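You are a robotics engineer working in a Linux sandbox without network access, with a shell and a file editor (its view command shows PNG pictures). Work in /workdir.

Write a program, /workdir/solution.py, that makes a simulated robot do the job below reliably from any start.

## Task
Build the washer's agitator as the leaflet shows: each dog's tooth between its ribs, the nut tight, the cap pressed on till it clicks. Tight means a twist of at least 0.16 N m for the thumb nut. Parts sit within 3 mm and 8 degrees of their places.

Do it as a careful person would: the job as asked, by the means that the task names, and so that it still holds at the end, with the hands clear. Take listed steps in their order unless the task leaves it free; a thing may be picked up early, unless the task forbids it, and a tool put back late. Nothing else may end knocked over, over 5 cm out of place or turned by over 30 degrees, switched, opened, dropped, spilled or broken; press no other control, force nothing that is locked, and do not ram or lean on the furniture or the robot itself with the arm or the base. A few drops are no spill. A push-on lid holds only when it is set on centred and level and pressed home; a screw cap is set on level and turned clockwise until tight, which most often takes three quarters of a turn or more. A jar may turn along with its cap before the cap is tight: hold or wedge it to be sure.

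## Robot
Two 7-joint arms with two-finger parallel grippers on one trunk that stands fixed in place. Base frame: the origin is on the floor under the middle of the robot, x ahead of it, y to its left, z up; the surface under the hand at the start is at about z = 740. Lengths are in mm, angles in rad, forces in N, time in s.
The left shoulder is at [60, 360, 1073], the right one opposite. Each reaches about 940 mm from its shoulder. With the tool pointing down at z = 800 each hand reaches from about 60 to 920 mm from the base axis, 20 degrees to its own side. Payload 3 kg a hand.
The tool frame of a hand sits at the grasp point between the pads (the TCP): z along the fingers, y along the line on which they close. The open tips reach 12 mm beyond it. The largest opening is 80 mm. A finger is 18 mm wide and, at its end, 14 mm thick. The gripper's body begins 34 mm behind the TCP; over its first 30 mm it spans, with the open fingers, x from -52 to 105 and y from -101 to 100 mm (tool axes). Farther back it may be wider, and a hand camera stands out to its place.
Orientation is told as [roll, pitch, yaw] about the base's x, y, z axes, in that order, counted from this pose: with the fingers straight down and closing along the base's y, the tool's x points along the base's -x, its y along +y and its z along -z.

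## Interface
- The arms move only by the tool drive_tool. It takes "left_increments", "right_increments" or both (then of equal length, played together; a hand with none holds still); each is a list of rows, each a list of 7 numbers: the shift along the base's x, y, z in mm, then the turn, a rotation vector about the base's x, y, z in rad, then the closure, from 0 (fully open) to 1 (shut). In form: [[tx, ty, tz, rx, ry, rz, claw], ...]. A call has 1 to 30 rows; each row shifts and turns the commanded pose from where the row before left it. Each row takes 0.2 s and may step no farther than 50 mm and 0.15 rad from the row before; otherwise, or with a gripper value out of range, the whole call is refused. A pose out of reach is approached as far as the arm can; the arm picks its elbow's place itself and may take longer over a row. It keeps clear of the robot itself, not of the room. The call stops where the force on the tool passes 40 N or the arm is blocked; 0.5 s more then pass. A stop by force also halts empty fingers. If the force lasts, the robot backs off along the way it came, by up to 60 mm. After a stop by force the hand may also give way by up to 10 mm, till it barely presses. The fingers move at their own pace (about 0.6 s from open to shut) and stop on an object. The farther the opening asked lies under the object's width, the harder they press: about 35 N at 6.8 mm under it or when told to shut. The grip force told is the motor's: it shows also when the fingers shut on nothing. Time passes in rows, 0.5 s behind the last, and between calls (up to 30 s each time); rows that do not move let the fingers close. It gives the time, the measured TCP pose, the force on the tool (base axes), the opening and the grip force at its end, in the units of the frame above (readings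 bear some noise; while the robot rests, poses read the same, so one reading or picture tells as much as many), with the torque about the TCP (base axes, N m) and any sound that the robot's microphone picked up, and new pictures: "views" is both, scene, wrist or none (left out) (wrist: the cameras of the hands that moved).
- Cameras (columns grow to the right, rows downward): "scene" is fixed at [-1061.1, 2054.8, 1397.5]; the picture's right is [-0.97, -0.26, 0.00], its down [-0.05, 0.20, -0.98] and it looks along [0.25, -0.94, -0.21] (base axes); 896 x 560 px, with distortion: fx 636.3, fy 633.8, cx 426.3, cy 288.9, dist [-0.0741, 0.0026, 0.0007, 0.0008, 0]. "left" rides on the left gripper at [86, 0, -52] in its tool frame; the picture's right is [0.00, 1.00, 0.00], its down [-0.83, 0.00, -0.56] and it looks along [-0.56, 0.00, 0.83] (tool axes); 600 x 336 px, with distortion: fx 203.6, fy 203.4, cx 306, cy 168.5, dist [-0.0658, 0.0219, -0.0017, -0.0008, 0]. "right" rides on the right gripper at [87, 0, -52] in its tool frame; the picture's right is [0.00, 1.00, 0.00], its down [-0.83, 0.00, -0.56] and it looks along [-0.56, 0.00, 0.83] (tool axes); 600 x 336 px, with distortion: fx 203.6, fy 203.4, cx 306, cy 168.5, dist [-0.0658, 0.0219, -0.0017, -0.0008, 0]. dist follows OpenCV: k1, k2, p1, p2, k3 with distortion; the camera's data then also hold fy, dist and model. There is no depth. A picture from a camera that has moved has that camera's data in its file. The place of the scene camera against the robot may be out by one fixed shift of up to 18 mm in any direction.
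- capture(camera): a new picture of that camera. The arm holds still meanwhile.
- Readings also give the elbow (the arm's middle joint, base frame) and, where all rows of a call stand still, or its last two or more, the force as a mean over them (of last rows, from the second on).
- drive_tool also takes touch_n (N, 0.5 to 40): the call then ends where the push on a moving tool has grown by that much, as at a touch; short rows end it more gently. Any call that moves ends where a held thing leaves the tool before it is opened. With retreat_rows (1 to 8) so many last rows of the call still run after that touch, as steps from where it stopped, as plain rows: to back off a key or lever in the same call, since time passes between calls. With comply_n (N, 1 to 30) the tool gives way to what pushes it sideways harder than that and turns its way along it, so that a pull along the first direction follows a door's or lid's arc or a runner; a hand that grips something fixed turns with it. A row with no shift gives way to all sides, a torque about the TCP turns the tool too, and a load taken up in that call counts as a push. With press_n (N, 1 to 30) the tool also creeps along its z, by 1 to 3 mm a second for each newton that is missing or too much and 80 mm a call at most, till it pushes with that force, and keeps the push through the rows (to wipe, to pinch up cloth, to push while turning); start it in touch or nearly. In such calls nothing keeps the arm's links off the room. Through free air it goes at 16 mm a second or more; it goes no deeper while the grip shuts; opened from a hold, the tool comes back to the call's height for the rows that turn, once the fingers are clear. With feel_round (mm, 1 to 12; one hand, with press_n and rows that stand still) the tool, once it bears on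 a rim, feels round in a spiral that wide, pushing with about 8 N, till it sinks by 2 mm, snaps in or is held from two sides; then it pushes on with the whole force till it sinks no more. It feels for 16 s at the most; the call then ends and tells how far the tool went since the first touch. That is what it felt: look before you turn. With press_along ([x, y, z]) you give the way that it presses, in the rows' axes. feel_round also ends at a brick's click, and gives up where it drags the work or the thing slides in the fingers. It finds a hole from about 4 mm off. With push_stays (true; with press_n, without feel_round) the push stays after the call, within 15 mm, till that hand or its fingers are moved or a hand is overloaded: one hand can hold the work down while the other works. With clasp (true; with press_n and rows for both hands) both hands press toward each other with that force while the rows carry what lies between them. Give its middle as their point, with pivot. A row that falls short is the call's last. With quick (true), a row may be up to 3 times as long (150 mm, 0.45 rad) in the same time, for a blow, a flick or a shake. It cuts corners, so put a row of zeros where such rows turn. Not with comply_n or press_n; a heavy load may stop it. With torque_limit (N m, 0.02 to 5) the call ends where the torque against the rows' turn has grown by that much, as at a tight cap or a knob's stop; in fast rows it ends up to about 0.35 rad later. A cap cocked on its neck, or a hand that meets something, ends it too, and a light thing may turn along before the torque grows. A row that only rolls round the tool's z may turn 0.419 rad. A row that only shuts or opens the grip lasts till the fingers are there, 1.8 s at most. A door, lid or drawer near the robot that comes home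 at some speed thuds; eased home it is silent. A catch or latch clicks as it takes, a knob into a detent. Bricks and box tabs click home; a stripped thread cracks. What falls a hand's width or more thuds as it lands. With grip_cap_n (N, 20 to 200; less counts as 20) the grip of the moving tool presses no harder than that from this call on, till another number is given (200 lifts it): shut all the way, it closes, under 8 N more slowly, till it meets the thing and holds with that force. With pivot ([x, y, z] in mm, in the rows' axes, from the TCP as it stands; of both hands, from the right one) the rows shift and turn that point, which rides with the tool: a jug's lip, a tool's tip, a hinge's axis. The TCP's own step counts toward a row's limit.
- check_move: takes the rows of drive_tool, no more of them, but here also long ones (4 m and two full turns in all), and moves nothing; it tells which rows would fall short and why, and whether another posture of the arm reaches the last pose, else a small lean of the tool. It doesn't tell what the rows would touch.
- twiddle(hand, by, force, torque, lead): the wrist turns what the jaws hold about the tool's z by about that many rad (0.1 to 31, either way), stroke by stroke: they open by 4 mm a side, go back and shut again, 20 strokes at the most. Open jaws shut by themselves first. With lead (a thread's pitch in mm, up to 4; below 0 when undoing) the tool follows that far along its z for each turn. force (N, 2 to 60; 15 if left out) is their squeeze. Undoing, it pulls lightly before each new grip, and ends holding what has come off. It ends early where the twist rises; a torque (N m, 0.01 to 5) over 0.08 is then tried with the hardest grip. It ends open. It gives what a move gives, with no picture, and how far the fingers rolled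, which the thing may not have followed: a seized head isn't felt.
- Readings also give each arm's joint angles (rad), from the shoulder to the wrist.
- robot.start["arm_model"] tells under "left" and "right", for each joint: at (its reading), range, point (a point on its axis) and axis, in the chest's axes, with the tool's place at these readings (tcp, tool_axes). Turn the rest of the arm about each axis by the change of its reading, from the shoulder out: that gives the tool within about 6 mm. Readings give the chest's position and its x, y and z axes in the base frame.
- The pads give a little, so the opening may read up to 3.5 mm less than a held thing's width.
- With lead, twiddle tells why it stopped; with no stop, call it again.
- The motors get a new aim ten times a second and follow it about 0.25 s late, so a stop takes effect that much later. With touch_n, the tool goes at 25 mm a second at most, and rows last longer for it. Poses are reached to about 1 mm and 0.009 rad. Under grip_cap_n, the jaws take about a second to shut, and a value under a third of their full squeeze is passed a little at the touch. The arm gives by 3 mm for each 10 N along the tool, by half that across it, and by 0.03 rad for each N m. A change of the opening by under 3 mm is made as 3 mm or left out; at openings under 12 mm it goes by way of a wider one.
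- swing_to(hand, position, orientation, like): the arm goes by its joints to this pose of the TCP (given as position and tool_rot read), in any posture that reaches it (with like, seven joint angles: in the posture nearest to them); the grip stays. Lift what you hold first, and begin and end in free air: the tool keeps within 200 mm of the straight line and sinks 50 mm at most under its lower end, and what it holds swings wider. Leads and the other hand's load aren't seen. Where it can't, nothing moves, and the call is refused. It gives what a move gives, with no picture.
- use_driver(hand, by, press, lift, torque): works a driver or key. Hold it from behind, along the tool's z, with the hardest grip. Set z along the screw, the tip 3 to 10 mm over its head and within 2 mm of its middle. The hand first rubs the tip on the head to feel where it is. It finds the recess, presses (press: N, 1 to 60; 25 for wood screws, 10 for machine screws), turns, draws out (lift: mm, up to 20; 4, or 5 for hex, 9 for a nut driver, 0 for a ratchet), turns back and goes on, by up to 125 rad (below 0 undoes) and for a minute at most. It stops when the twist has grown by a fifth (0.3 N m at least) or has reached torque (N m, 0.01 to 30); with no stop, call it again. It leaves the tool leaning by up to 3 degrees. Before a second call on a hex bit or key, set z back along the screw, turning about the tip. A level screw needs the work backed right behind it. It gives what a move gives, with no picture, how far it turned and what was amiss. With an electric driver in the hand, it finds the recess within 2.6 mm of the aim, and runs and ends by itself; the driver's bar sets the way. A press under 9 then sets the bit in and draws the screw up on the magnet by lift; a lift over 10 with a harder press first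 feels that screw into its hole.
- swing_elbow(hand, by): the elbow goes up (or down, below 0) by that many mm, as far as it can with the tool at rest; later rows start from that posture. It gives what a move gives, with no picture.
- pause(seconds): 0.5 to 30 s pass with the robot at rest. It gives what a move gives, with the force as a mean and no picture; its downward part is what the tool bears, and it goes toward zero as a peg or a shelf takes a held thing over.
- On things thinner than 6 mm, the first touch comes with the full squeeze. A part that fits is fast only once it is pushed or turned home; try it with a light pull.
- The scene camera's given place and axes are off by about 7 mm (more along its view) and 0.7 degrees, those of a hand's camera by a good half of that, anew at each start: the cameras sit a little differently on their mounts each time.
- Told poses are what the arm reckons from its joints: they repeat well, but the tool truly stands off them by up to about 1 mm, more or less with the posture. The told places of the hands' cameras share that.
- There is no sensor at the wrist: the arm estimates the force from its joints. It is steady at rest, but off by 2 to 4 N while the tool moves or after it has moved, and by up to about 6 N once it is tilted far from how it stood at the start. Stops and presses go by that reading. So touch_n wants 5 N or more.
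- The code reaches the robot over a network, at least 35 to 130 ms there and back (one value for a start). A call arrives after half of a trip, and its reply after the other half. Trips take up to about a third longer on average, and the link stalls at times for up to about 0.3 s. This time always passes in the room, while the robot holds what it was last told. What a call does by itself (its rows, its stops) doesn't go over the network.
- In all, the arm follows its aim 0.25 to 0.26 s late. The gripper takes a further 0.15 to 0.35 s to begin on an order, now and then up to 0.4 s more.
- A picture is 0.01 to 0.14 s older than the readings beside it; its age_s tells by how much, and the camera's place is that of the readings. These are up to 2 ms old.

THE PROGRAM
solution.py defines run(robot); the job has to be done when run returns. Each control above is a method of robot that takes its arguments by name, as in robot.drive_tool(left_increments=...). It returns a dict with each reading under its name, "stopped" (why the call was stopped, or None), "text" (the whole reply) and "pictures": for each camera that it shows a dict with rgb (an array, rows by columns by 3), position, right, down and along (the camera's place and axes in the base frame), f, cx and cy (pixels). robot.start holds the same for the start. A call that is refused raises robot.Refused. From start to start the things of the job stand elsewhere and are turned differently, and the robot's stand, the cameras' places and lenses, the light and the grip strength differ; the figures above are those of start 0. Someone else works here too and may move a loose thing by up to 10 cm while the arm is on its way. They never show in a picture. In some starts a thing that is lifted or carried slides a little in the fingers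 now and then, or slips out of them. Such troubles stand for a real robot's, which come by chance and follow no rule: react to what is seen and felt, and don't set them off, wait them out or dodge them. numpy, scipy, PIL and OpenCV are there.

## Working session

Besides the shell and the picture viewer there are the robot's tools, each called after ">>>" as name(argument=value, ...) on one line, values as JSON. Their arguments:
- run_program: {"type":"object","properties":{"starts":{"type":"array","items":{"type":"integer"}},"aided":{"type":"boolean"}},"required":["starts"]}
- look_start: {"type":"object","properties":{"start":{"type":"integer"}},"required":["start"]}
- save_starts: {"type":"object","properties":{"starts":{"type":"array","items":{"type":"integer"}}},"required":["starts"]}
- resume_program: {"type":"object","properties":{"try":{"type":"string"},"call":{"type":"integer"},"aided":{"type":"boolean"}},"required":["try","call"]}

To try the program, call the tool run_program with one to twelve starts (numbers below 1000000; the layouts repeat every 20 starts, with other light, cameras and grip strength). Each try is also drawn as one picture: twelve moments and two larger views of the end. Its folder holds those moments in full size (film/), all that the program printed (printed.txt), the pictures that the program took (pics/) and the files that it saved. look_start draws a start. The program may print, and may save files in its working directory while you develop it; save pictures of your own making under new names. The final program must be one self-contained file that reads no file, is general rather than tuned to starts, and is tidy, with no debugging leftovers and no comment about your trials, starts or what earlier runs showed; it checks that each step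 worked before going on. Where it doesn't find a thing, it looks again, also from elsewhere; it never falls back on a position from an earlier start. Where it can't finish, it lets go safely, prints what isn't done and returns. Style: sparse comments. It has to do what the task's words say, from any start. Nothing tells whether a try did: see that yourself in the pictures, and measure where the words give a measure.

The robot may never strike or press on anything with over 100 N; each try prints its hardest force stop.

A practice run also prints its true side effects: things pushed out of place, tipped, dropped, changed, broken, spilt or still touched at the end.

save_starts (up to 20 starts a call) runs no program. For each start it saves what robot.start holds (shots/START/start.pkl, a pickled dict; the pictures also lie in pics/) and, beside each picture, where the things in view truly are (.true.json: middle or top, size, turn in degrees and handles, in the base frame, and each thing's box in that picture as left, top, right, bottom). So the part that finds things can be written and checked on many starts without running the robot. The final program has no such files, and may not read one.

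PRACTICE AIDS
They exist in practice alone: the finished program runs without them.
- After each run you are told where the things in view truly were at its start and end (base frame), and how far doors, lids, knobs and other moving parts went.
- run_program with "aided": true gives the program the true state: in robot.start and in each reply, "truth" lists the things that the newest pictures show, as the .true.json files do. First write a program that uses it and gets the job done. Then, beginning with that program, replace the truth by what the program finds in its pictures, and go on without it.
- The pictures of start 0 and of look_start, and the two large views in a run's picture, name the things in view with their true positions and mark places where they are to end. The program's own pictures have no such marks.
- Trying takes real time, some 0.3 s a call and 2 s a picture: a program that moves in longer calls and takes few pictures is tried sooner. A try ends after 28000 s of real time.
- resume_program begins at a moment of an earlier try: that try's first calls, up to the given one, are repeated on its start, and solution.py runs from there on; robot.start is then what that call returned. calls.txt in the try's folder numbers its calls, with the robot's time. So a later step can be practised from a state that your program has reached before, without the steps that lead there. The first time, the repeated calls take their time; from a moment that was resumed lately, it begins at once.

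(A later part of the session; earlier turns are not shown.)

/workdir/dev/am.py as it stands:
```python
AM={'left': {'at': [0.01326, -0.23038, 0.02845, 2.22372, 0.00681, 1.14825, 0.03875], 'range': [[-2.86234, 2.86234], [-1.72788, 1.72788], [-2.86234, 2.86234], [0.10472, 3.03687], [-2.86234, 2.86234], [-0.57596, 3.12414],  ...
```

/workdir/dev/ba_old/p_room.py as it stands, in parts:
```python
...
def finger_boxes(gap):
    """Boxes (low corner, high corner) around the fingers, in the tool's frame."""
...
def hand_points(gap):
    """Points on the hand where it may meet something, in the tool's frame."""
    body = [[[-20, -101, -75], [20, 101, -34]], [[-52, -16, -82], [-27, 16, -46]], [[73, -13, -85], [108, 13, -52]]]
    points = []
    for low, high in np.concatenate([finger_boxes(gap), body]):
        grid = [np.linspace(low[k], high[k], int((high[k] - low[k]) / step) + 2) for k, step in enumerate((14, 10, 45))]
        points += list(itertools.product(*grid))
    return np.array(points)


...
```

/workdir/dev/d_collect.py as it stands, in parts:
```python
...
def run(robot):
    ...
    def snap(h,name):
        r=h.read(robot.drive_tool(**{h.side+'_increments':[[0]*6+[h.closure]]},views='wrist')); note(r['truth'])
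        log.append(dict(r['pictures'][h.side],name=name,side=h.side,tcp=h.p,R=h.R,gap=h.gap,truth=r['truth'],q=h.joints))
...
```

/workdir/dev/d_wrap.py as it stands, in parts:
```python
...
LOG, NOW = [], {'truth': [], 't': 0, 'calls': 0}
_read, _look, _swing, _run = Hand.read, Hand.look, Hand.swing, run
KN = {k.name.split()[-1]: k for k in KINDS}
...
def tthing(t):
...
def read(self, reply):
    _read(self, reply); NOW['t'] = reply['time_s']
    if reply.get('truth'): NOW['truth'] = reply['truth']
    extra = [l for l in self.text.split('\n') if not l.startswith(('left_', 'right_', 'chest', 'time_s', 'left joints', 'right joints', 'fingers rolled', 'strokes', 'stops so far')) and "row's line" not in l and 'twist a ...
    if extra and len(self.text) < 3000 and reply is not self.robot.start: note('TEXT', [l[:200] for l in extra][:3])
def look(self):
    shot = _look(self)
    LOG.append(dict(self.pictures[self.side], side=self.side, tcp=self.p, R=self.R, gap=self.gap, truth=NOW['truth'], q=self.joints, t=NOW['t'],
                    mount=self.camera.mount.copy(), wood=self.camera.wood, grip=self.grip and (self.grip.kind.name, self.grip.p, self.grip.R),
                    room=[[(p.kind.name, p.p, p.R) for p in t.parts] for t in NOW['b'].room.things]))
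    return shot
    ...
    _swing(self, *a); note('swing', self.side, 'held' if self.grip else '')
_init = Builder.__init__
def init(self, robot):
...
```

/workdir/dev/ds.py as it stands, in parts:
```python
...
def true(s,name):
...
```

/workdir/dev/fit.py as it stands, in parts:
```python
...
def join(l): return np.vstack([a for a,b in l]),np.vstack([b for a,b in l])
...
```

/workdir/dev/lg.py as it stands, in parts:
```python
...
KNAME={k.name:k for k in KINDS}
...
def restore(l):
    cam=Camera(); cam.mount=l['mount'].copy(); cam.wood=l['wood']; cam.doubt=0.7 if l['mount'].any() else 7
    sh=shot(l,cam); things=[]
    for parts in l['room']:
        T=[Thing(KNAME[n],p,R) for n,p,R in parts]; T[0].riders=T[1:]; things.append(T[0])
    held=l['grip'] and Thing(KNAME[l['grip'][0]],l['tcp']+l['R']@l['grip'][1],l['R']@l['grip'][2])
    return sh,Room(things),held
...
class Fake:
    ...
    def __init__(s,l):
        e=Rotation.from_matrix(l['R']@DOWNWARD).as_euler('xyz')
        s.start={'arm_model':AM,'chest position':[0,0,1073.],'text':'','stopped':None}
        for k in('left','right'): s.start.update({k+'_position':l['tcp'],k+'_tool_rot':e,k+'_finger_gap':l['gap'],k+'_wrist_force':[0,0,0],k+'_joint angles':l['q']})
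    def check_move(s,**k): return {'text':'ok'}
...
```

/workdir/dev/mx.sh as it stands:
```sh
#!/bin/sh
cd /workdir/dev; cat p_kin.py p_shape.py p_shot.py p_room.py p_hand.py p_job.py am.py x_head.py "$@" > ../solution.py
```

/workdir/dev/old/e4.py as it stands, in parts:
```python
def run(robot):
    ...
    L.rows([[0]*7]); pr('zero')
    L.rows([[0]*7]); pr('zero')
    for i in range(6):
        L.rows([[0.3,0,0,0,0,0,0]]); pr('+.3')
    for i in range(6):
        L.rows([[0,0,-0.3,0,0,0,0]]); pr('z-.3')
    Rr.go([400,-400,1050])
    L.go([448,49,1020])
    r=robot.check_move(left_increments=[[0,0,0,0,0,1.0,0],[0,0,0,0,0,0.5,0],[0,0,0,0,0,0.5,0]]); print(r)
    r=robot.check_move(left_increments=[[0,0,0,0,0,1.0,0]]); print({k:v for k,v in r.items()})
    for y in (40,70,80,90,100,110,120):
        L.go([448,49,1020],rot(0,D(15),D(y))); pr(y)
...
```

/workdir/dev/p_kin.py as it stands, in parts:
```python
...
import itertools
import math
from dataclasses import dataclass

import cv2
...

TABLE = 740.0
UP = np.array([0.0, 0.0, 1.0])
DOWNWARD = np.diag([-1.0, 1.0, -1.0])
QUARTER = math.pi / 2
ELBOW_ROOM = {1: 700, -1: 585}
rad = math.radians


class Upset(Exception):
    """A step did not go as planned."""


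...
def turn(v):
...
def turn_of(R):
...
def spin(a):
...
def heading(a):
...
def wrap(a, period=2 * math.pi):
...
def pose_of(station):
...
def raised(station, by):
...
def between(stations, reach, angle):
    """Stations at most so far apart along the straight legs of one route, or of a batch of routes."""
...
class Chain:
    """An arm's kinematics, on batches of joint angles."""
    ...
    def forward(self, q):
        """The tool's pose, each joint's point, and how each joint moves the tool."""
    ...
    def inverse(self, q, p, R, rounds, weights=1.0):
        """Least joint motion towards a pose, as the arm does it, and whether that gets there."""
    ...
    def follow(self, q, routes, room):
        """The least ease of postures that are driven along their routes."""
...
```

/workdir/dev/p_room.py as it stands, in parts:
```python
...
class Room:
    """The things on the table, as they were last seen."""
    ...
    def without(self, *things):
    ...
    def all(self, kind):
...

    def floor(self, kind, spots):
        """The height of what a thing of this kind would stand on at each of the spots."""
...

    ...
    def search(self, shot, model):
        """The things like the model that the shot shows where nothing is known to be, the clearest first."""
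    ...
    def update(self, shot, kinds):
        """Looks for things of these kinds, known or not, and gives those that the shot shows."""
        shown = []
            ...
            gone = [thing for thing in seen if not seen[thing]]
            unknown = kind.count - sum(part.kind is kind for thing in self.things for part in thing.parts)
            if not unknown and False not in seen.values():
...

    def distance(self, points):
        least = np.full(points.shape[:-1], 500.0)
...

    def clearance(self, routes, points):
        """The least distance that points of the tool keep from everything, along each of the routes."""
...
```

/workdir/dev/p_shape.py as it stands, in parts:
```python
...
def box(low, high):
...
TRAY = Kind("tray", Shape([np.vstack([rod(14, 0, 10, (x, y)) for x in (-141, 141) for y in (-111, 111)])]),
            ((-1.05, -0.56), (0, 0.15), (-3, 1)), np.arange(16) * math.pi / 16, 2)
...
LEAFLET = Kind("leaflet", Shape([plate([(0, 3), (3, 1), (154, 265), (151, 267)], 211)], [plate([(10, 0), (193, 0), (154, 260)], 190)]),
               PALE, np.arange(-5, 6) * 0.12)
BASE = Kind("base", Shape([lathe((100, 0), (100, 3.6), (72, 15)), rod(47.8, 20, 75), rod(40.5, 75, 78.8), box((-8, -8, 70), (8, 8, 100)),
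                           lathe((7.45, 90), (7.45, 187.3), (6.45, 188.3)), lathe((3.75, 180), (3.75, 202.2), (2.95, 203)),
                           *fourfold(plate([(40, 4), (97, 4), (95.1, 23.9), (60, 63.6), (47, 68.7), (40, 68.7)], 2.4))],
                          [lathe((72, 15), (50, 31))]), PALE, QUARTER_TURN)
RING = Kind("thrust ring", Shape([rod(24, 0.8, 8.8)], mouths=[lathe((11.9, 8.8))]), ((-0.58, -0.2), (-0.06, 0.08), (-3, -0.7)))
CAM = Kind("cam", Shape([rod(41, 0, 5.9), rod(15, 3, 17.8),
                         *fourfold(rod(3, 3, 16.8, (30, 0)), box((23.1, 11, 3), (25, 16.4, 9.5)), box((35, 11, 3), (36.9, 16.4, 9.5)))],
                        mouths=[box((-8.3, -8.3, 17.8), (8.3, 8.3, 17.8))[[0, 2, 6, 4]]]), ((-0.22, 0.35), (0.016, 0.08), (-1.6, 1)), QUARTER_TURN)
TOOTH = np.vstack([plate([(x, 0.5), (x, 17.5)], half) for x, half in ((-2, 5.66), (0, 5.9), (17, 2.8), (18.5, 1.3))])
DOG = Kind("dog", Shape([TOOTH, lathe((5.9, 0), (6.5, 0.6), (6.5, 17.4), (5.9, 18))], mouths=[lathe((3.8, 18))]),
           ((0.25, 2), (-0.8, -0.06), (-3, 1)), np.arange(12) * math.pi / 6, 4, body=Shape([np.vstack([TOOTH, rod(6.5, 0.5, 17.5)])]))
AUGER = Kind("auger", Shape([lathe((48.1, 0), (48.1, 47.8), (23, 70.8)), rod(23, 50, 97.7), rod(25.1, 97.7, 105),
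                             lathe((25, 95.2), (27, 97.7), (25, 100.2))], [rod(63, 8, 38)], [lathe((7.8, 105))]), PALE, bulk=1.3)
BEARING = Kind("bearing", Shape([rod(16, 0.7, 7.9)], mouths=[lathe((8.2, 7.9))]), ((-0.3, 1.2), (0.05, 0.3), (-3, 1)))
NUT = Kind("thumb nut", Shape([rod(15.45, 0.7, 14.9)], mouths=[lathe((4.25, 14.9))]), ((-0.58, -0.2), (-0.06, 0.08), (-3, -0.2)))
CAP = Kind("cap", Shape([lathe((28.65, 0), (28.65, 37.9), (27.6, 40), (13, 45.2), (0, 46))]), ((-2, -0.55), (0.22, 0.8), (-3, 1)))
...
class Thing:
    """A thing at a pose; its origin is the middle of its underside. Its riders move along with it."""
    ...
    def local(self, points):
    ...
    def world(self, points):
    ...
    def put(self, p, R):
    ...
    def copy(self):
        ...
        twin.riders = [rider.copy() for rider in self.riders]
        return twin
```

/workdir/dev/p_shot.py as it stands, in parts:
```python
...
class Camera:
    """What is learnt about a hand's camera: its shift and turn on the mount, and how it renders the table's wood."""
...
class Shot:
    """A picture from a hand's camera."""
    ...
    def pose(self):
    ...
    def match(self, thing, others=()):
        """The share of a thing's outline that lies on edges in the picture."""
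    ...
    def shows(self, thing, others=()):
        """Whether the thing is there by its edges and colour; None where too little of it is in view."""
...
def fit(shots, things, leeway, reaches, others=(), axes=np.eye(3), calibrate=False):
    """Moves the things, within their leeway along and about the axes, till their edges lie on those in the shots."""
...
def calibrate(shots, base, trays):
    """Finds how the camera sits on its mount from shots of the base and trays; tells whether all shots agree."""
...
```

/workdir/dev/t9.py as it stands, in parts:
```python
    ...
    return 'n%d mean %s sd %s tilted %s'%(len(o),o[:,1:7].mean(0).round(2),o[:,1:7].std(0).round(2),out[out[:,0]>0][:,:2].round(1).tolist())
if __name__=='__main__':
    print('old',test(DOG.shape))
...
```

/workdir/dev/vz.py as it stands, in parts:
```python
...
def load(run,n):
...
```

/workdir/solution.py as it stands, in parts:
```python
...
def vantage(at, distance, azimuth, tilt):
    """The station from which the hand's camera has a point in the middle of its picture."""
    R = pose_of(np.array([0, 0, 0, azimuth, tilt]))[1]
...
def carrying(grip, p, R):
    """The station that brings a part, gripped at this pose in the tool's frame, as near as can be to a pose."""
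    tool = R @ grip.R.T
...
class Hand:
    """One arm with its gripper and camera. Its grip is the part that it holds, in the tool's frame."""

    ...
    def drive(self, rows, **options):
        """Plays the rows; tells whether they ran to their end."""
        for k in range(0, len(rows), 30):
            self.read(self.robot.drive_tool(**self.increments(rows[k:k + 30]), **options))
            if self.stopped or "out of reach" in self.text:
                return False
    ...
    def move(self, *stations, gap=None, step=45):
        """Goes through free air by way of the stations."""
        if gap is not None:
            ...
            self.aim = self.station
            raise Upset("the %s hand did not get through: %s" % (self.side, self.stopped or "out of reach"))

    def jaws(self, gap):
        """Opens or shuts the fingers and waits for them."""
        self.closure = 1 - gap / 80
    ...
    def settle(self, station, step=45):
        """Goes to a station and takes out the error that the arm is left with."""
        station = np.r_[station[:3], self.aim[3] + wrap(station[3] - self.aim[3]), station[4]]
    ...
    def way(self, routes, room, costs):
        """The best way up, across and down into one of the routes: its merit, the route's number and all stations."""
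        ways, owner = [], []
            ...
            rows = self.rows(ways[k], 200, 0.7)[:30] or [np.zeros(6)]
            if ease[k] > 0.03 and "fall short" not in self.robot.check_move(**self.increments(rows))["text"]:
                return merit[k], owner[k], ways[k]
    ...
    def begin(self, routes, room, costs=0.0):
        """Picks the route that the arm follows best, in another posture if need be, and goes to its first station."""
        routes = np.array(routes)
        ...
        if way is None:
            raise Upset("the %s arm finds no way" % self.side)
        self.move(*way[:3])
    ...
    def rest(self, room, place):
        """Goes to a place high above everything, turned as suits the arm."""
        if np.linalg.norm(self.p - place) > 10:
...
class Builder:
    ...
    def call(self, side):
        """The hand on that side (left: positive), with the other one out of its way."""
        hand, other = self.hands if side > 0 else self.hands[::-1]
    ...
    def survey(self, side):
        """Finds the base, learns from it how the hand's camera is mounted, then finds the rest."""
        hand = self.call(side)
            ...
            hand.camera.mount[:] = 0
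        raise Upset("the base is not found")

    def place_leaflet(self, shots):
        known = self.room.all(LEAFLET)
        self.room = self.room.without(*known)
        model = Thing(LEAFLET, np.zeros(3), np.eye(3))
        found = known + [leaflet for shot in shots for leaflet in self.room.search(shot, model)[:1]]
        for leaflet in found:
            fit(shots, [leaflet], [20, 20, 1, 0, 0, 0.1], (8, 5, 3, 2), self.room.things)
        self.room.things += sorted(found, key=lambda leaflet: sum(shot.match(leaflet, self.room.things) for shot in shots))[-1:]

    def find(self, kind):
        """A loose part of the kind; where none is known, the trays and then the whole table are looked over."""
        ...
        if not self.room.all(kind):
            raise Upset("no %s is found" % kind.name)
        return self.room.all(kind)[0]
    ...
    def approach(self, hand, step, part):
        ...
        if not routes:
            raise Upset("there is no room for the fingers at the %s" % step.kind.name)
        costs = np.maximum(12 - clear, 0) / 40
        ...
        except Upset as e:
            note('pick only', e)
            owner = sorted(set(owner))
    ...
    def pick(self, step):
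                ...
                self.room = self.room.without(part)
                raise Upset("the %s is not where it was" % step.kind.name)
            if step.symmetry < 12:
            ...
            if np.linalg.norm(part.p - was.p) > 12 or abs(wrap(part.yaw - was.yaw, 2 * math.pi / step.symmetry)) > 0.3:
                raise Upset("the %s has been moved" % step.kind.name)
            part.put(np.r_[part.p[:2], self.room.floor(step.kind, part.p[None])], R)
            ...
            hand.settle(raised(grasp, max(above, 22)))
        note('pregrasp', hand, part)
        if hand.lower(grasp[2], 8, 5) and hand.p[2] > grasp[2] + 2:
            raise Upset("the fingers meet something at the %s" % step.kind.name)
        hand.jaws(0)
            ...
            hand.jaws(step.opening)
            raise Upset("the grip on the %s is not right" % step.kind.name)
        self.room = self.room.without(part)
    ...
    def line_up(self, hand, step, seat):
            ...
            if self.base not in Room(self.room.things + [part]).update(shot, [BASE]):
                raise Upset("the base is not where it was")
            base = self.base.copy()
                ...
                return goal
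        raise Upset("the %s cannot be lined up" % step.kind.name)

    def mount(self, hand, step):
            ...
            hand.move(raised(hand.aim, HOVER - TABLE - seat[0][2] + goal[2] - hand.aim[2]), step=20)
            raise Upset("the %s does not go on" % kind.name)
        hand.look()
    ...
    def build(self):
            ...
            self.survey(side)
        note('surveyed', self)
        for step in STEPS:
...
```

```bash
cd /workdir/dev; sed -i 's/mouths=\[lathe((3.8, 18))\]/mouths=[lathe((4.3, 18))]/' p_shape.py
cat > p_hand.py <<'E'


# ---------------------------------------------------------------- moving

def hand_points(gap):
    """Points on the hand where it may meet something, in the tool's frame."""
    body = [box((-20, -101, -75), (20, 101, -34)), box((-52, -16, -82), (-27, 16, -46)), box((73, -13, -85), (108, 13, -52))]
    points = [(30, 0, -91), (45, 0, -85), (60, 0, -78)]
    for corners in finger_boxes(gap) + body:
        low, high = corners.min(0), corners.max(0)
        points += itertools.product(*(np.linspace(low[k], high[k], int((high[k] - low[k]) / step) + 2) for k, step in enumerate((20, 15, 45))))
    return np.array(points)


def vantage(at, distance, azimuth, tilt):
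    """The station from which the hand's camera has a point in the middle of its picture."""
    R = pose_of(np.array([0, 0, 0, azimuth, tilt]))[1]
    return np.r_[at - R @ ([86.5, 0, -52] + distance * np.array([-0.56, 0, 0.83])), azimuth, tilt]


def carrying(grip, p, R):
    """The station that brings a part, gripped at this pose in the tool's frame, as near as can be to a pose."""
    tool = R @ grip.R.T
    azimuth = math.atan2(-tool[0, 1], tool[1, 1])
    station = np.array([0, 0, 0, azimuth, np.clip(math.atan2(-tool[:, 2] @ heading(azimuth), -tool[2, 2]), *TILTS)])
    station[:3] = p - pose_of(station)[1] @ grip.p
    return station


class Hand:
    """One arm with its gripper and camera. Its grip is the part that it holds, in the tool's frame."""

    def __init__(self, robot, side):
        self.robot, self.side = robot, side
        self.chain = Chain(robot.start["arm_model"][side], np.array(robot.start["chest position"]))
        self.perches = np.array([(450, y, TABLE + 410) for y in ((400, 200) if side == "left" else (-330, -170))])
        self.camera = Camera()
        self.grip = None
        self.closure = 0.0
        self.clicks = 0
        self.aim = np.zeros(5)
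        self.read(robot.start)
        self.aim = self.station

    def read(self, reply):
        self.text, self.stopped, self.pictures = reply["text"], reply["stopped"], reply.get("pictures")
        self.p = np.array(reply[self.side + "_position"], float)
        self.R = Rotation.from_euler("xyz", reply[self.side + "_tool_rot"]).as_matrix() @ DOWNWARD
        _, tilt, azimuth = reply[self.side + "_tool_rot"]
        self.station = np.r_[self.p, self.aim[3] + wrap(azimuth - self.aim[3]), tilt]
        self.gap = reply[self.side + "_finger_gap"]
        self.joints = np.array(reply[self.side + "_joint angles"])
        self.clicks += bool(re.search("heard:.*(snap|click)", self.text))
        if self.grip and ("left the tool" in self.text or self.gap < 8):
            part, self.grip = self.held(), None
            raise Upset("the %s has slipped out of the fingers" % part.kind.name, part.p)

    def rows(self, stations, reach, angle=0.14):
        poses = [pose_of(s) for s in [self.aim] + between(np.array([self.aim, *stations]), reach, angle)]
        return [[*(p1 - p0), *turn_of(R1 @ R0.T)] for (p0, R0), (p1, R1) in zip(poses, poses[1:])] or [STILL]

    def increments(self, rows):
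        return {self.side + "_increments": [[*map(float, row), self.closure] for row in rows]}

    def drive(self, rows, **options):
        """Plays the rows; tells whether they ran to their end."""
        for k in range(0, len(rows), 30):
            self.read(self.robot.drive_tool(**self.increments(rows[k:k + 30]), **options))
            if self.stopped or "out of reach" in self.text:
                return False
        return True

    def move(self, *stations, step=45):
        """Goes through free air by way of the stations."""
        rows = self.rows(stations, step) + [STILL]
        self.aim = np.array(stations[-1])
        if not self.drive(rows):
            self.aim = self.station
            raise Upset("the %s hand did not get through: %s" % (self.side, self.stopped or "out of reach"))

    def jaws(self, gap):
        """Opens or shuts the fingers and waits for them."""
        self.grip, self.closure = None, 1 - min(gap, 80) / 80
        self.drive([STILL])

    def settle(self, station, step=45):
        """Goes to a station and takes out the error that the arm is left with."""
        station = np.r_[station[:3], self.aim[3] + wrap(station[3] - self.aim[3]), station[4]]
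        self.move(station, step=step)
        for _ in range(3):
            p, R = pose_of(station)
            shift, twist = p - self.p, turn_of(R @ self.R.T)
            if np.linalg.norm(shift[:2]) < 0.4 and np.linalg.norm(twist) < 0.01:
                break
            self.drive([np.r_[shift.clip(-5, 5), twist.clip(-0.05, 0.05)] * 0.8, STILL])

    def lower(self, z, force, step=4):
        """Goes straight down to a height or to a touch."""
        goal = raised(self.aim, z - self.aim[2])
        rows = self.rows([goal], step)
        self.aim = goal
        if not self.drive(rows, touch_n=force):
            self.aim = raised(goal, self.p[2] - z) if "row's line" in self.text else self.station

    def press(self, force, **options):
        self.drive([STILL] * 8, press_n=force, press_along=[0, 0, -1], **options)
        self.aim = self.station

    def rise(self):
        """Goes straight up till the fingers and what they hold are higher than the assembly."""
        height = HOVER + max(22, self.p[2] - self.held().p[2] if self.grip else 0)
        if self.aim[2] < height - 5:
            self.move(raised(self.aim, height - self.aim[2]), step=25)

    def twiddle(self, angle, lead, torque):
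        """Screws on what the fingers hold, and leaves them open; tells whether the twist rose to the torque."""
        self.grip = None
        self.read(self.robot.twiddle(hand=self.side, by=angle, lead=lead, torque=torque))
        self.aim, self.closure = self.station, 1 - min(self.gap, 80) / 80
        return "rose to the torque" in (self.stopped or "")

    def look(self):
        self.drive([STILL], views="wrist")
        return Shot(self.pictures[self.side], self.camera, (self.p, self.R), self.gap)

    def held(self):
        return self.grip.copy().put(self.p + self.R @ self.grip.p, self.R @ self.grip.R)

    def hold(self, part):
        self.grip = part.relative(self.p, self.R)

    def way(self, routes, room, costs):
        """The best way up, across and down into one of the routes: its merit, the route's number and all stations."""
        ways, owner = [], []
        for (k, route), whole in itertools.product(enumerate(routes), (-1, 0, 1)):
            swivel = wrap(route[0, 3] - self.aim[3]) + whole * 2 * math.pi
            route = route + [0, 0, 0, self.aim[3] + swivel - route[0, 3], 0]
            for top in {max(self.aim[2], route[0, 2], least) for least in (0, TABLE + 340)} if abs(swivel) < 5.5 else ():
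                ways.append([raised(self.aim, top - self.aim[2]), raised(route[0], top - route[0, 2]), *route])
                owner.append(k)
        ways, points = np.array(ways), hand_points(80 * (1 - self.closure))
        if self.grip:
            points = np.vstack([points, self.grip.world(np.vstack(self.grip.shape.solids)[::5])])
        ease = self.chain.follow(np.tile(self.joints, (len(ways), 1)), np.insert(ways, 0, self.aim, axis=1), room)
        ease = np.minimum(ease, room.clearance(ways[:, :3], points) / 40)
        merit = np.minimum(ease, 0.3) - costs[owner] - 0.01 * abs(ways[:, 2, 3] - self.aim[3]) - 1e-4 * (ways[:, 0, 2] - self.aim[2])
        for k in [k for k in np.argsort(-merit) if ease[k] > 0.03][:5]:
            if "fall short" not in self.robot.check_move(**self.increments(self.rows(ways[k], 200, 0.7)[:30]))["text"]:
                return merit[k], owner[k], ways[k]
        return -np.inf, None, None

    def begin(self, routes, room, costs=0.0):
        """Picks the route that the arm follows best, in another posture if need be, and goes to its first station."""
        routes = np.array(routes)
        costs = np.zeros(len(routes)) + costs - np.min(costs)
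        merit, number, way = self.way(routes, room, costs)
        gain = 0.25 if self.grip else 0.15
        if merit < 0.3 - gain:
            perched = np.concatenate([routes[:, :1], routes[:, :1], routes], 1).repeat(len(self.perches), axis=0)
            perched[:, 0, :3], perched[:, 1, 2] = np.tile(self.perches, (len(routes), 1)), self.perches[0, 2]
            postures, owner = self.chain.postures(perched[:, 0])
            ease = np.minimum(self.chain.ease(postures, room), self.chain.follow(postures, perched[owner], room))
            promise = np.minimum(ease, 0.3) + 0.05 * ease - costs[owner // len(self.perches)]
            for k in [k for k in np.argsort(-promise) if ease[k] > 0.03][:3]:
                if promise[k] > merit + gain:
                    self.swing(perched[owner[k], 0], postures[k], room)
                    merit, number, way = self.way(routes, room, costs)
        if way is None:
            raise NoWay("the %s arm finds no way" % self.side)
        self.move(*way[:3])
        return number

    def rest(self, room, place):
        """Goes to a place high above everything, turned as suits the arm."""
        if np.linalg.norm(self.p - place) > 10:
            stations = [[[*place, self.aim[3] + a, tilt]] for a in np.arange(-4, 5) * 0.5 for tilt in (self.aim[4], 0.0)]
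            way = self.way(np.array(stations), room, np.zeros(len(stations)))[2]
            self.move(*([raised(self.aim, max(self.perches[0, 2] - self.aim[2], 0)), [*place, *self.aim[3:]]] if way is None else way))

    def park(self, room):
        self.rest(room, np.array([450, self.chain.side * 430, TABLE + 560]))

    def swing(self, station, posture, room):
        self.rest(room, station[:3])
        try:
            self.read(self.robot.swing_to(hand=self.side, position=station[:3].tolist(), like=posture.tolist(),
                                          orientation=[0.0, float(station[4]), float(wrap(station[3]))]))
        except self.robot.Refused:
            return
        self.aim = self.station if self.stopped else station
        if self.stopped:
            raise Upset("the %s hand did not get through: %s" % (self.side, self.stopped))
E
python - <<'E'
def sub(f,a,b):
    s=open(f).read(); assert s.count(a)==1,(f,a,s.count(a)); open(f,'w').write(s.replace(a,b))
f='p_kin.py'
sub(f,'import math\n','import math\nimport re\n')
sub(f,'''TABLE = 740.0
''','''rad = math.radians
TABLE = 740.0
HOVER = TABLE + 222
STUD_TOP = TABLE + 203
''')
sub(f,'''ELBOW_ROOM = {1: 700, -1: 585}
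rad = math.radians
''','''STILL = np.zeros(6)
TILTS = (rad(-25), rad(48))
ELBOW_ROOM = {1: 700, -1: 585}
''')
sub(f,'''    """A step did not go as planned."""
''','''    """A step did not go as planned. The clue is where to look for its part."""

    def __init__(self, what, clue=None):
        super().__init__(what)
        self.clue = clue


class NoWay(Upset):
    """An arm cannot get to where it is needed."""
''')
f='p_shape.py'
sub(f,'''        return twin
''','''        return twin

    def relative(self, p, R):
        """This thing in the frame of a pose."""
        return Thing(self.kind, (self.p - p) @ R, R.T @ self.R)
''')
E
cat > p_job.py <<'E'


# ---------------------------------------------------------------- the job

@dataclass(eq=False)
class Step:
    """How a kind of part is held, and where it belongs on its host.

    The tool takes it at the hold, leaning by the tilt, with the part turned by facing. The assembly is
    sighted from so far aside. The hand stops short of the seat where the rest is left to other means.
    """
    kind: Kind
    seats: list
    symmetry: int
    hold: tuple
    width: float
    opening: float
    tilt: float = 0.0
    aside: float = 0.0
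    short: float = 0.0
    facing: float = 0.0
    host: Kind = BASE

    @property
    def grip(self):
        return Thing(self.kind, np.zeros(3), spin(self.facing)).relative(*pose_of(np.array([*self.hold, 0, self.tilt])))

    def turns(self, R):
        return R @ spin(np.arange(self.symmetry) * 2 * math.pi / self.symmetry)

    def twist(self, part, other):
        """By how much a part is turned against another pose of it, in as far as that can be seen."""
        return wrap(part.yaw - other.yaw, 2 * math.pi / self.symmetry) if self.symmetry < ROUND else 0.0

    def leeway(self, shift, tip, yaw):
        return np.r_[np.resize(shift, 3), np.resize(tip, 2), yaw * (self.symmetry < ROUND)]


def on_shaft(height):
    return [(UP * height, np.eye(3))]


ROUND = 12
PINS = [(30 * heading(a) + 6 * UP, spin(a + QUARTER)) for a in (np.arange(4) + 0.5) * QUARTER]
STEPS = [Step(RING, on_shaft(79), ROUND, (2.5, 0, 16), 46.5, 66, tilt=rad(44), short=14),
         Step(CAM, on_shaft(88), 4, (2.5, 0, 22.6), 28.8, 48, tilt=rad(44), aside=70),
         *[Step(DOG, PINS, 1, (-2, 6, 22.4), 24.2, 42, tilt=rad(20), aside=25, facing=QUARTER, host=CAM)] * 4,
         Step(AUGER, on_shaft(75), ROUND, (0, 0, 100), 54.3, 72, aside=70),
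         Step(BEARING, on_shaft(180), ROUND, (0, 0, 13.5), 30.8, 48),
         Step(NUT, on_shaft(188), ROUND, (0, 0, 14.5), 30.1, 46, short=8.4),
         Step(CAP, on_shaft(172), ROUND, (0, 0, 32), 56.4, 76, short=1.4)]
LOOSE = (BASE, AUGER, CAM, CAP, RING, NUT, BEARING, DOG)
NUT_PITCH = 1.25
NUT_TORQUE = 0.25
FINE = (5, 3, 2, 1.5, 1.5)


def part_of(assembly, kind):
    return next(part for part in assembly.parts if part.kind is kind)


def seated(step, assembly, seat):
    """The step's part as it would sit on a seat of the assembly."""
    host = part_of(assembly, step.host)
    return Thing(step.kind, host.world(seat[0]), host.R @ seat[1])


class Builder:
    def __init__(self, robot):
        self.hands = [Hand(robot, "left"), Hand(robot, "right")]
        self.room = Room()
        self.clue = None
        self.misread = 0.0
        self.fastened = set()

    @property
    def base(self):
        return self.room.all(BASE)[0]

    @property
    def holder(self):
        return next((hand for hand in self.hands if hand.grip), None)

    def call(self, side):
        """The hand on that side (left: positive), with the other one out of its way."""
        hand, other = self.hands if side > 0 else self.hands[::-1]
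        other.park(self.room)
        return hand

    # ------------------------------------------------------------ looking

    def views(self, hand, at, distance, directions):
        """Shots of a point from those of the directions (azimuth and tilt, in degrees) that the arm can take."""
        offsets = np.array([0, -0.35, 0.35, -0.7, 0.7])
        for azimuth, tilt in directions:
            try:
                hand.begin([[vantage(at, distance, rad(azimuth) + a, rad(tilt))] for a in offsets], self.room, 0.1 * abs(offsets))
            except NoWay:
                note('no view', at, azimuth, tilt)
                continue
            yield hand.look()

    def survey(self, side):
        """Finds the base, learns from it how the hand's camera is mounted, then finds the rest."""
        hand = self.call(side)
        for x, y in ((520, 120), (450, 0), (580, -60)):
            for wide in self.views(hand, np.array([x, side * y, TABLE]), 470, [(0, 34)]):
                if BASE not in [thing.kind for thing in self.room.update(wide, (TRAY, BASE))]:
                    continue
                shots = list(self.views(hand, self.base.p + UP * 115, 260, ((0, 34), (0, 0), (-90, 0), (-90, 34), (90, 34), (90, 0))))
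                if len(shots) >= 4 and calibrate(shots, self.base, self.room.all(TRAY)):
                    hand.camera.doubt = 0.7
                    self.base.p[2] = TABLE
                    self.room.place_leaflet([wide, *shots])
                    self.room.update(wide, LOOSE)
                    return
                hand.camera.mount[:] = 0
        raise Upset("the base is not found")

    def find(self, step):
        """A loose part for the step; where one is missing, it is looked for all over."""
        kind = step.kind
        side = 1 if kind in (RING, CAM, DOG) else -1
        spots = [self.clue] * (self.clue is not None) + [self.base.p] + [tray.p for tray in self.room.all(TRAY) if tray.p[1] * side > 0]
        spots += [np.array([x, side * y, TABLE]) for y in (200, -50, -300, 450) for x in (420, 620)]
        for at in spots if self.room.missing(kind) else ():
            for shot in self.views(self.call(at[1]), np.r_[at[:2], TABLE], 340, ((0, 20), (-90, 20), (90, 20))):
                self.room.update(shot, LOOSE)
                note('hunt', at, self)
                if not self.room.missing(kind):
                    return self.room.all(kind)[-1]
            if at is self.base.p:
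                raise GiveUp("no hunt yet")
        if not self.room.all(kind):
            raise GiveUp("no %s is found" % kind.name)
        return self.room.all(kind)[0]

    def sight(self, shot, step, part):
        """The assembly with the step's host just where this shot shows it."""
        assembly = self.base.copy()
        fit([shot], [part_of(assembly, step.host)], [3, 3, 3, 0.002, 0.002, 0.04], FINE, [assembly, part])
        return assembly

    def sight_held(self, hand, step, shot):
        """The part in the hand, which may have slid or tipped in the fingers."""
        level, tipped, axes = hand.held(), hand.held(), spin(hand.station[3])
        fit([shot], [level], step.leeway(3, 0.005, 0.05), FINE, self.room.things, axes)
        fit([shot], [tipped], step.leeway(6, (0.005, 0.15), 0.05), (10, 8, *FINE), self.room.things, axes)
        gain = shot.match(tipped) - shot.match(level)
        part = tipped if gain > 0.1 or gain > 0.01 and abs(turn_of(tipped.R @ level.R.T) @ axes[:, 1]) > rad(3) else level
        note('inhand', hand, level, shot.match(level), hand.held().local(level.p), 'tipped', tipped, gain, math.degrees(turn_of(tipped.R @ level.R.T) @ axes[:, 1]), part is tipped)
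        if not shot.shows(part):
            raise Upset("the %s does not sit right in the fingers" % step.kind.name)
        hand.hold(part)
        return part

    # ------------------------------------------------------------ picking up

    def seats(self, step):
        """The free seats for the step's part, as poses in its host's frame, turned every way that fits."""
        host = part_of(self.base, step.host)
        taken = [host.local(rider.p) for rider in host.riders if rider.kind is step.kind]
        return [(p, turned) for p, R in step.seats if all(np.linalg.norm(p - other) > 10 for other in taken) for turned in step.turns(R)]

    def descent(self, step, grip, part):
        """The stations from which the assembly is sighted, above the seated part's place and at it."""
        goal = carrying(grip, part.p, part.R)
        above = raised(goal, HOVER - part.p[2])
        return np.array([above + np.r_[step.aside * heading(goal[3]), 0, 0], above, goal])

    def descents(self, step, grip):
        """For each free seat, the descent to it and how cramped that is for the hand."""
        descents = np.array([self.descent(step, grip, seated(step, self.base, seat)) for seat in self.seats(step)])
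        return descents, np.maximum(25 - self.room.without(self.base).clearance(descents, hand_points(step.opening)), 0) / 25

    def approach(self, hand, step, part):
        """Goes above a part, turned so that the arm can also take it to a seat; gives the part's axes as it is to be held."""
        turns = step.turns(part.R)
        grasps = np.array([carrying(step.grip, part.p, R) for R in turns])
        picks = np.stack([raised(grasps, 130), grasps, raised(grasps, HOVER - part.p[2])], 1)
        clear = self.room.without(part).clearance(picks[:, :2], hand_points(step.opening))
        costs, usable = np.maximum(12 - clear, 0) / 40, np.flatnonzero(clear > 1)
        if not len(usable):
            raise Upset("there is no room for the fingers at the %s" % step.kind.name)
        routes, owner, totals = [], [], []
        for k, (descent, cramp), whole in itertools.product(usable, zip(*self.descents(step, step.grip)), (-1, 0, 1)):
            swivel = wrap(descent[0, 3] - grasps[k, 3]) + whole * 2 * math.pi
            if abs(swivel) < max(1.3, 5.5 / step.symmetry ** 0.6):
                routes.append(np.vstack([picks[k], descent + [0, 0, 0, grasps[k, 3] + swivel - descent[0, 3], 0]]))
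                owner.append(k)
                totals.append(costs[k] + cramp)
        try:
            return turns[owner[hand.begin(routes, self.room, totals)]]
        except NoWay:
            note('pick only')
            return turns[usable[hand.begin(picks[usable], self.room, costs[usable])]]

    def pick(self, hand, step, part):
        R = self.approach(hand, step, part)
        hand.closure = 1 - step.opening / 80
        for above, kinds in ((35, LOOSE), (22, [step.kind])):
            was = part.copy()
            if part not in self.room.update(hand.look(), kinds):
                self.room = self.room.without(part)
                raise Upset("the %s is not where it was" % step.kind.name, was.p)
            if np.linalg.norm(part.p - was.p) > 12 or abs(step.twist(part, was)) > 0.3:
                raise Upset("the %s has been moved" % step.kind.name)
            R = R @ spin(step.twist(part, was))
            grasp = carrying(step.grip, part.put(part.p, R).p, R)
            hand.settle(raised(grasp, above))
        note('pregrasp', hand, part)
        self.grasp(hand, part, grasp, step.width)
        hand.grip.p[1] = step.grip.p[1]
        seen = hand.held()
        fit([hand.look()], [seen], step.leeway(3, 0.005, 0.05), FINE, self.room.things)
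        self.misread = seen.p[2] - part.p[2]
        note('gripped', hand, seen, self.misread)
        hand.hold(seen)

    def grasp(self, hand, part, station, width):
        """Goes down on a part from just above it and shuts the fingers."""
        self.room = self.room.without(part)
        for _ in range(2):
            if hand.p[2] > station[2] + 2:
                hand.lower(station[2], 8, 5)
        if hand.p[2] > station[2] + 2:
            raise Upset("the fingers meet something at the %s" % part.kind.name, part.p)
        hand.jaws(0)
        if abs(hand.gap - width) > 2.5:
            raise Upset("the grip on the %s is not right" % part.kind.name, part.p)
        hand.hold(part)

    # ------------------------------------------------------------ mounting

    def aim(self, hand, step, seat, shot):
        """The descent that seats the held part, by where a shot shows the seat."""
        part = seated(step, self.sight(shot, step, hand.held()), seat)
        part.p[2] = seated(step, self.base, seat).p[2] + self.misread
        descent = self.descent(step, hand.grip, part)
        descent[:, 3] = hand.aim[3] + wrap(descent[:, 3] - hand.aim[3])
        note('aim', hand, part_of(self.sight(shot, step, hand.held()), step.host), (descent[0] - hand.station)[:2], math.degrees(descent[0, 3] - hand.aim[3]))
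        return descent

    def line_up(self, hand, step, seat):
        """Sights the held part against the assembly and goes just above the seat; gives the station that seats it."""
        for _ in range(4):
            shot = hand.look()
            if self.base not in Room(self.room.things + [self.sight_held(hand, step, shot)]).update(shot, [BASE]):
                raise Upset("the base is not where it was")
            sighting, above, goal = self.aim(hand, step, seat, shot)
            if np.linalg.norm(sighting[:2] - hand.p[:2]) < 8:
                break
            hand.move(sighting)
        else:
            raise Upset("the %s cannot be lined up" % step.kind.name)
        hand.move(above)
        if step.host is CAM:
            hand.settle(raised(goal, 15), 20)
            goal = self.aim(hand, step, seat, hand.look())[2]
        hand.settle(raised(goal, 14 if step.host is CAM else STUD_TOP + 4 - TABLE - seat[0][2]), 20)
        return goal

    def insert(self, hand, step, stop):
        """Lowers the held part to a height, and helps it on where it catches."""
        deepest = stop - (0 if step.kind is RING else 5)
        for push in (lambda: hand.lower(deepest, 7, 2 if step.kind is DOG else 4), lambda: hand.lower(deepest, 8, 2),
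                     lambda: hand.press(12), lambda: hand.press(12, feel_round=4)):
            push()
            note('push', hand, hand.p[2] - stop)
            if hand.p[2] < stop + 2:
                return
        raise Upset("the %s does not go on" % step.kind.name)

    def tighten(self, hand, seat_height):
        for _ in range(5):
            tight = hand.twiddle(20, NUT_PITCH, NUT_TORQUE)
            note('twiddle', hand, hand.p[2] - seat_height, hand.stopped)
            if tight or hand.p[2] < seat_height - 3:
                break
        if not tight or hand.p[2] > seat_height + 2.5:
            raise GiveUp("the thumb nut does not get tight on its seat")
        self.fastened.add(NUT)

    def click_on(self, hand, clicks):
        for push in (lambda: hand.press(20), lambda: hand.press(30), lambda: hand.lower(hand.aim[2] - 15, 36, 1)):
            if hand.clicks == clicks:
                push()
                note('click', hand, hand.clicks - clicks)
        if hand.clicks == clicks:
            raise Upset("the cap does not click")
        self.fastened.add(CAP)

    def mount(self, hand, step):
        descents, cramp = self.descents(step, hand.grip)
        seat = self.seats(step)[hand.begin(descents, self.room, cramp)]
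        goal, clicks = self.line_up(hand, step, seat), hand.clicks
        self.insert(hand, step, goal[2] + step.short)
        if step.kind is NUT:
            self.tighten(hand, goal[2])
        if step.kind is CAP:
            self.click_on(hand, clicks)
        hand.jaws(step.width + (8 if step.kind is DOG else 12))
        hand.move(raised(hand.aim, 35), step=10)
        self.check(hand.look(), step, seat)
        hand.rise()
        note('after', hand, self.check(hand.look(), step, seat, False))

    def check(self, shot, step, seat, add=True):
        """Makes sure that the part sits on its seat, and counts it to the assembly."""
        if not add: keep = part_of(self.base, step.host).riders.pop()
        assembly = self.sight(shot, step, seated(step, self.base, seat))
        due = seated(step, assembly, seat)
        part = due.copy()
        fit([shot], [part], step.leeway((0.5, 0.5, 4), 0.03, 0.2), (8, *FINE), [assembly])
        note('check', part, part_of(assembly, step.host), due.local(part.p), math.degrees(step.twist(part, due)), math.degrees(math.acos(part.R[2, 2])), shot.match(part, [assembly]), shot.shows(part, [assembly]))
        part_of(self.base, step.host).riders.append(seated(step, self.base, (seat[0], np.eye(3) if step.kind is CAM else seat[1])))

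    # ------------------------------------------------------------ the whole

    def withdraw(self, step):
        for hand in self.hands:
            hand.aim = hand.station if hand.stopped else hand.aim
            if hand.closure == 1 and not hand.grip:
                hand.jaws(step.opening)
            hand.rise()

    def carry_out(self, step):
        swap = 1
        for _ in range(6):
            try:
                if not self.holder:
                    part = self.find(step)
                    self.pick(self.call(swap * part.p[1]), step, part)
                return self.mount(self.holder, step)
            except Upset as upset:
                note('UPSET', upset)
                self.clue = self.clue if upset.clue is None else upset.clue
                swap *= -1 if isinstance(upset, NoWay) else 1
                self.withdraw(step)
        raise GiveUp("the %s cannot be mounted" % step.kind.name)

    def build(self):
        try:
            for side in (1, -1):
                self.survey(side)
            note('surveyed', self)
            for step in STEPS:
                self.carry_out(step)
        except GiveUp as reason:
            print(reason)
        for hand in self.hands:
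            hand.park(self.room)


def run(robot):
    Builder(robot).build()
E
python - <<'E'
def sub(f,a,b):
    s=open(f).read(); assert s.count(a)==1,(f,a,s.count(a)); open(f,'w').write(s.replace(a,b))
sub('p_kin.py','''    """An arm cannot get to where it is needed."""
''','''    """An arm cannot get to where it is needed."""


class GiveUp(Exception):
    """The job cannot go on."""
''')
f='p_room.py'
sub(f,'''    def floor(self''','''    def missing(self, kind):
        return kind.count - sum(part.kind is kind for thing in self.things for part in thing.parts)

    def floor(self''')
sub(f,'unknown = kind.count - sum(part.kind is kind for thing in self.things for part in thing.parts)','unknown = self.missing(kind)')
sub(f,'''    def distance(self''','''    def place_leaflet(self, shots):
        known = self.all(LEAFLET)
        self.things = self.without(*known).things
        model = Thing(LEAFLET, np.zeros(3), np.eye(3))
        found = known + [leaflet for shot in shots for leaflet in self.search(shot, model)[:1]]
        for leaflet in found:
            fit(shots, [leaflet], [20, 20, 1, 0, 0, 0.1], (8, 5, 3, 2), self.things)
        self.things += sorted(found, key=lambda leaflet: sum(shot.match(leaflet, self.things) for shot in shots))[-1:]

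    def distance(self''')
f='d_wrap.py'
sub(f,"'time_s', 'left joints'","'time_s', 'head pan', 'left joints'")
sub(f,'''    _read(self, reply); NOW['t'] = reply['time_s']
    if reply.get('truth'): NOW['truth'] = reply['truth']
    extra = [l for l in self.text.split''','''    NOW['t'] = reply['time_s']
    if reply.get('truth'): NOW['truth'] = reply['truth']
    extra = [l for l in reply['text'].split''')
sub(f,'''    if extra and len(self.text) < 3000 and reply is not self.robot.start: note('TEXT', [l[:200] for l in extra][:3])''','''    if extra and len(reply['text']) < 3000 and reply is not self.robot.start: note('TEXT', [l[:200] for l in extra][:3])
    _read(self, reply)''')
sub(f,'''_init = Builder.__init__''','''_init = Builder.__init__''')
sub('lg.py','''T=[Thing(KNAME[n],p,R) for n,p,R in parts]; T[0].riders=T[1:]; things.append(T[0])''','''T=[Thing(KNAME[n],p,R) for n,p,R in parts]; T[0].riders=[t for t in T[1:] if t.kind is not DOG]; things.append(T[0])
        for t in T[1:]:
            if t.kind is DOG: part_of(T[0],CAM).riders.append(t)''')
sub('lg.py',"KNAME=","def note(*a): pass\nKNAME=")
E
cat > dry.py <<'E'
from lg import *
import json,time,sys
class Sim:
    Refused=KeyError
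    def __init__(s):
        s.c={k:Chain(AM[k],np.array([0,0,1073.])) for k in('left','right')}; s.q={k:s.c[k].at[None].copy() for k in s.c}; s.cmd={k:[a[0] for a in s.c[k].forward(s.q[k])[:2]] for k in s.c}
        s.start={'arm_model':AM,'chest position':[0,0,1073.],**s.reply()}; s.t=0
    def reply(s,text=''):
        r={'text':text,'stopped':None}
        for k in s.c:
            p,R=[a[0] for a in s.c[k].forward(s.q[k])[:2]]
            r.update({k+'_position':p,k+'_tool_rot':Rotation.from_matrix(R@DOWNWARD).as_euler('xyz'),k+'_finger_gap':40,k+'_joint angles':s.q[k][0]})
        return r
    def play(s,k,rows):
        q=s.q[k]; p,R=s.cmd[k]; ok=True
        for r in rows:
            n=int(max(np.linalg.norm(r[:3])/60,np.linalg.norm(r[3:6])/.3))+1
            for i in range(n):
                p=p+np.array(r[:3])/n; R=turn(np.array(r[3:6])/n)@R; q,g=s.c[k].inverse(q,p[None],R[None],4); ok&=g[0]
        return q,[p,R],ok
    def drive_tool(s,**kw):
        k='left' if 'left_increments' in kw else 'right'; rows=kw[k+'_increments']; s.t+=.2*len(rows)+.5
        s.q[k],s.cmd[k],ok=s.play(k,rows); return s.reply('' if ok else 'out of reach')
    def check_move(s,**kw):
        k='left' if 'left_increments' in kw else 'right'; return {'text':'' if s.play(k,kw[k+'_increments'])[2] else 'fall short'}
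    def swing_to(s,hand,position,like,orientation):
        s.q[hand]=np.array([like]); s.cmd[hand]=[a[0] for a in s.c[hand].forward(s.q[hand])[:2]]; s.t+=6; return s.reply()
def layout(n,rng):
    T={}
    for cam in('scene','left','right'):
        J=json.load(open(f'/workdir/shots/{n}/pics/000_{cam}.true.json'))
        for t in J if isinstance(J,list) else J['things']: T[t['name'],tuple(t['centre'])]=t
    things=[tthing(t) for t in T.values() if t['name'].split()[-1] in KN]
    for t in things:
        if t.kind in(BASE,CAM,DOG): t.put(t.p,spin(rng.uniform(0,7)))
    return Room(things)
EV=[]
_sw=Hand.swing
def swing(s,*a): EV.append('SWING-held' if s.grip else 'sw'); _sw(s,*a)
Hand.swing=swing
def note(*a): EV.append(a[0])
def dry(n,seed):
    rng=np.random.default_rng(seed); sim=Sim(); b=Builder(sim); b.room=layout(n,rng); EV.clear(); t0=time.time()
    for step in STEPS:
        if not b.room.all(step.kind) or step.kind is DOG and not [p for p in b.base.parts if p.kind is CAM]: continue
        part=b.room.all(step.kind)[0]; EV.append('|'+step.kind.name[-3:])
        try:
            h=b.call(part.p[1]); R=b.approach(h,step,part); h.closure=1-step.opening/80; part.put(part.p,R); h.settle(carrying(step.grip,part.p,R)); b.room=b.room.without(part); h.closure=1; h.hold(part)
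            D,cr=b.descents(step,h.grip); k=h.begin(D,b.room,cr); seat=b.seats(step)[k]; h.settle(D[k,1]); h.settle(D[k,2]); EV.append('%.0f'%math.degrees(wrap(h.aim[3]))) if step.kind is DOG else 0
            e=h.chain.ease(h.joints[None],b.room)[0]
            if e<0.1: EV.append('e%.2f'%e)
            h.jaws(step.opening); part_of(b.base,step.host).riders.append(seated(step,b.base,(seat[0],np.eye(3) if step.kind is CAM else seat[1]))); h.rise()
        except Upset as u: EV.append('UPSET '+str(u)); break
    print(n,seed,b.base.p[:2],'%.0fs cpu%.0f'%(sim.t,time.time()-t0),' '.join(EV),flush=True)
if __name__=='__main__':
    for n in range(int(sys.argv[1]),20,2): dry(n,int(sys.argv[2])*100+n)
E
export OMP_NUM_THREADS=1 OPENBLAS_NUM_THREADS=1; python dry.py 0 1 > /tmp/d0 2>&1 & python dry.py 1 1 > /tmp/d1 2>&1; wait; cat /tmp/d0 /tmp/d1
```

```text
0 100 [448.  19.] 114s cpu5 |ing |cam |dog 20 |dog -70 |dog -160 |dog sw 110 |ger |cap
2 102 [517.  76.] 159s cpu8 |ing |cam |dog -161 |dog 19 |dog sw 109 |dog sw -71 |ger |ing |nut |cap
4 104 [585. -55.] 76s cpu3 |ing |cam |dog 21 |dog -159 |dog -69 |dog sw UPSET the left hand did not get through: out of reach
6 106 [602.  46.] 134s cpu7 |ing |cam |dog -11 |dog 79 |dog -101 |dog 169 |ger |ing |nut |cap
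8 108 [483.  38.] 141s cpu8 |ing |cam |dog -62 |dog 28 |dog -152 |dog sw 118 |ger |ing |nut |cap
10 110 [407. -18.] 144s cpu7 |ing |cam |dog sw -122 |dog 148 |dog 58 |dog sw -32 |ger |nut |cap
12 112 [462. -67.] 84s cpu3 |ing |cam |dog -88 |dog 2 |dog -178 |dog SWING-held UPSET the left hand did not get through: out of reach
14 114 [469. -60.] 156s cpu7 |ing |cam |dog 67 |dog 157 |dog sw -113 |dog sw -23 |ger |ing |nut |cap
16 116 [388.  42.] 147s cpu8 |ing |cam |dog -66 |dog -156 |dog 24 |dog sw 114 |ger |ing |nut |cap
18 118 [460. -20.] 115s cpu4 |ing |cam |dog 58 |dog -32 |dog -122 |dog 148 |ger |ing
1 101 [524. -48.] 150s cpu9 |ing |cam |dog -117 |dog sw 153 |dog sw 63 |dog -27 |ger |ing |nut |cap
3 103 [601.   6.] 132s cpu7 |ing |cam |dog -10 |dog -100 |dog 170 |dog 80 |ger |ing |nut |cap
5 105 [494. -22.] 148s cpu8 |ing |cam |dog -59 |dog 31 |dog -149 |dog sw 121 |ger |ing |nut |cap
7 107 [435.   4.] 50s cpu2 |ing |cam |dog sw 35 |dog UPSET the left arm finds no way
9 109 [ 470. -101.] 153s cpu8 |ing |cam |dog 173 |dog -7 |dog sw -97 |dog 83 |ger |ing |nut |cap
11 111 [585.  84.] 147s cpu8 |ing |cam |dog 17 |dog sw -163 |dog 107 |dog -73 |ger |ing |nut |cap
13 113 [449. -56.] 134s cpu7 |ing |cam |dog -17 |dog sw 163 |dog sw 73 |dog -107 |ger |nut |cap
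15 115 [ 383. -115.] 29s cpu2 |ing |cam |dog UPSET the left arm finds no way
17 117 [542. -21.] 152s cpu8 |ing |cam |dog sw 126 |dog sw 36 |dog -54 |dog -144 |ger |ing |nut |cap
19 119 [449. -34.] 125s cpu6 |ing |cam |dog -111 |dog -21 |dog 159 |dog 69 |ger |nut |cap
```

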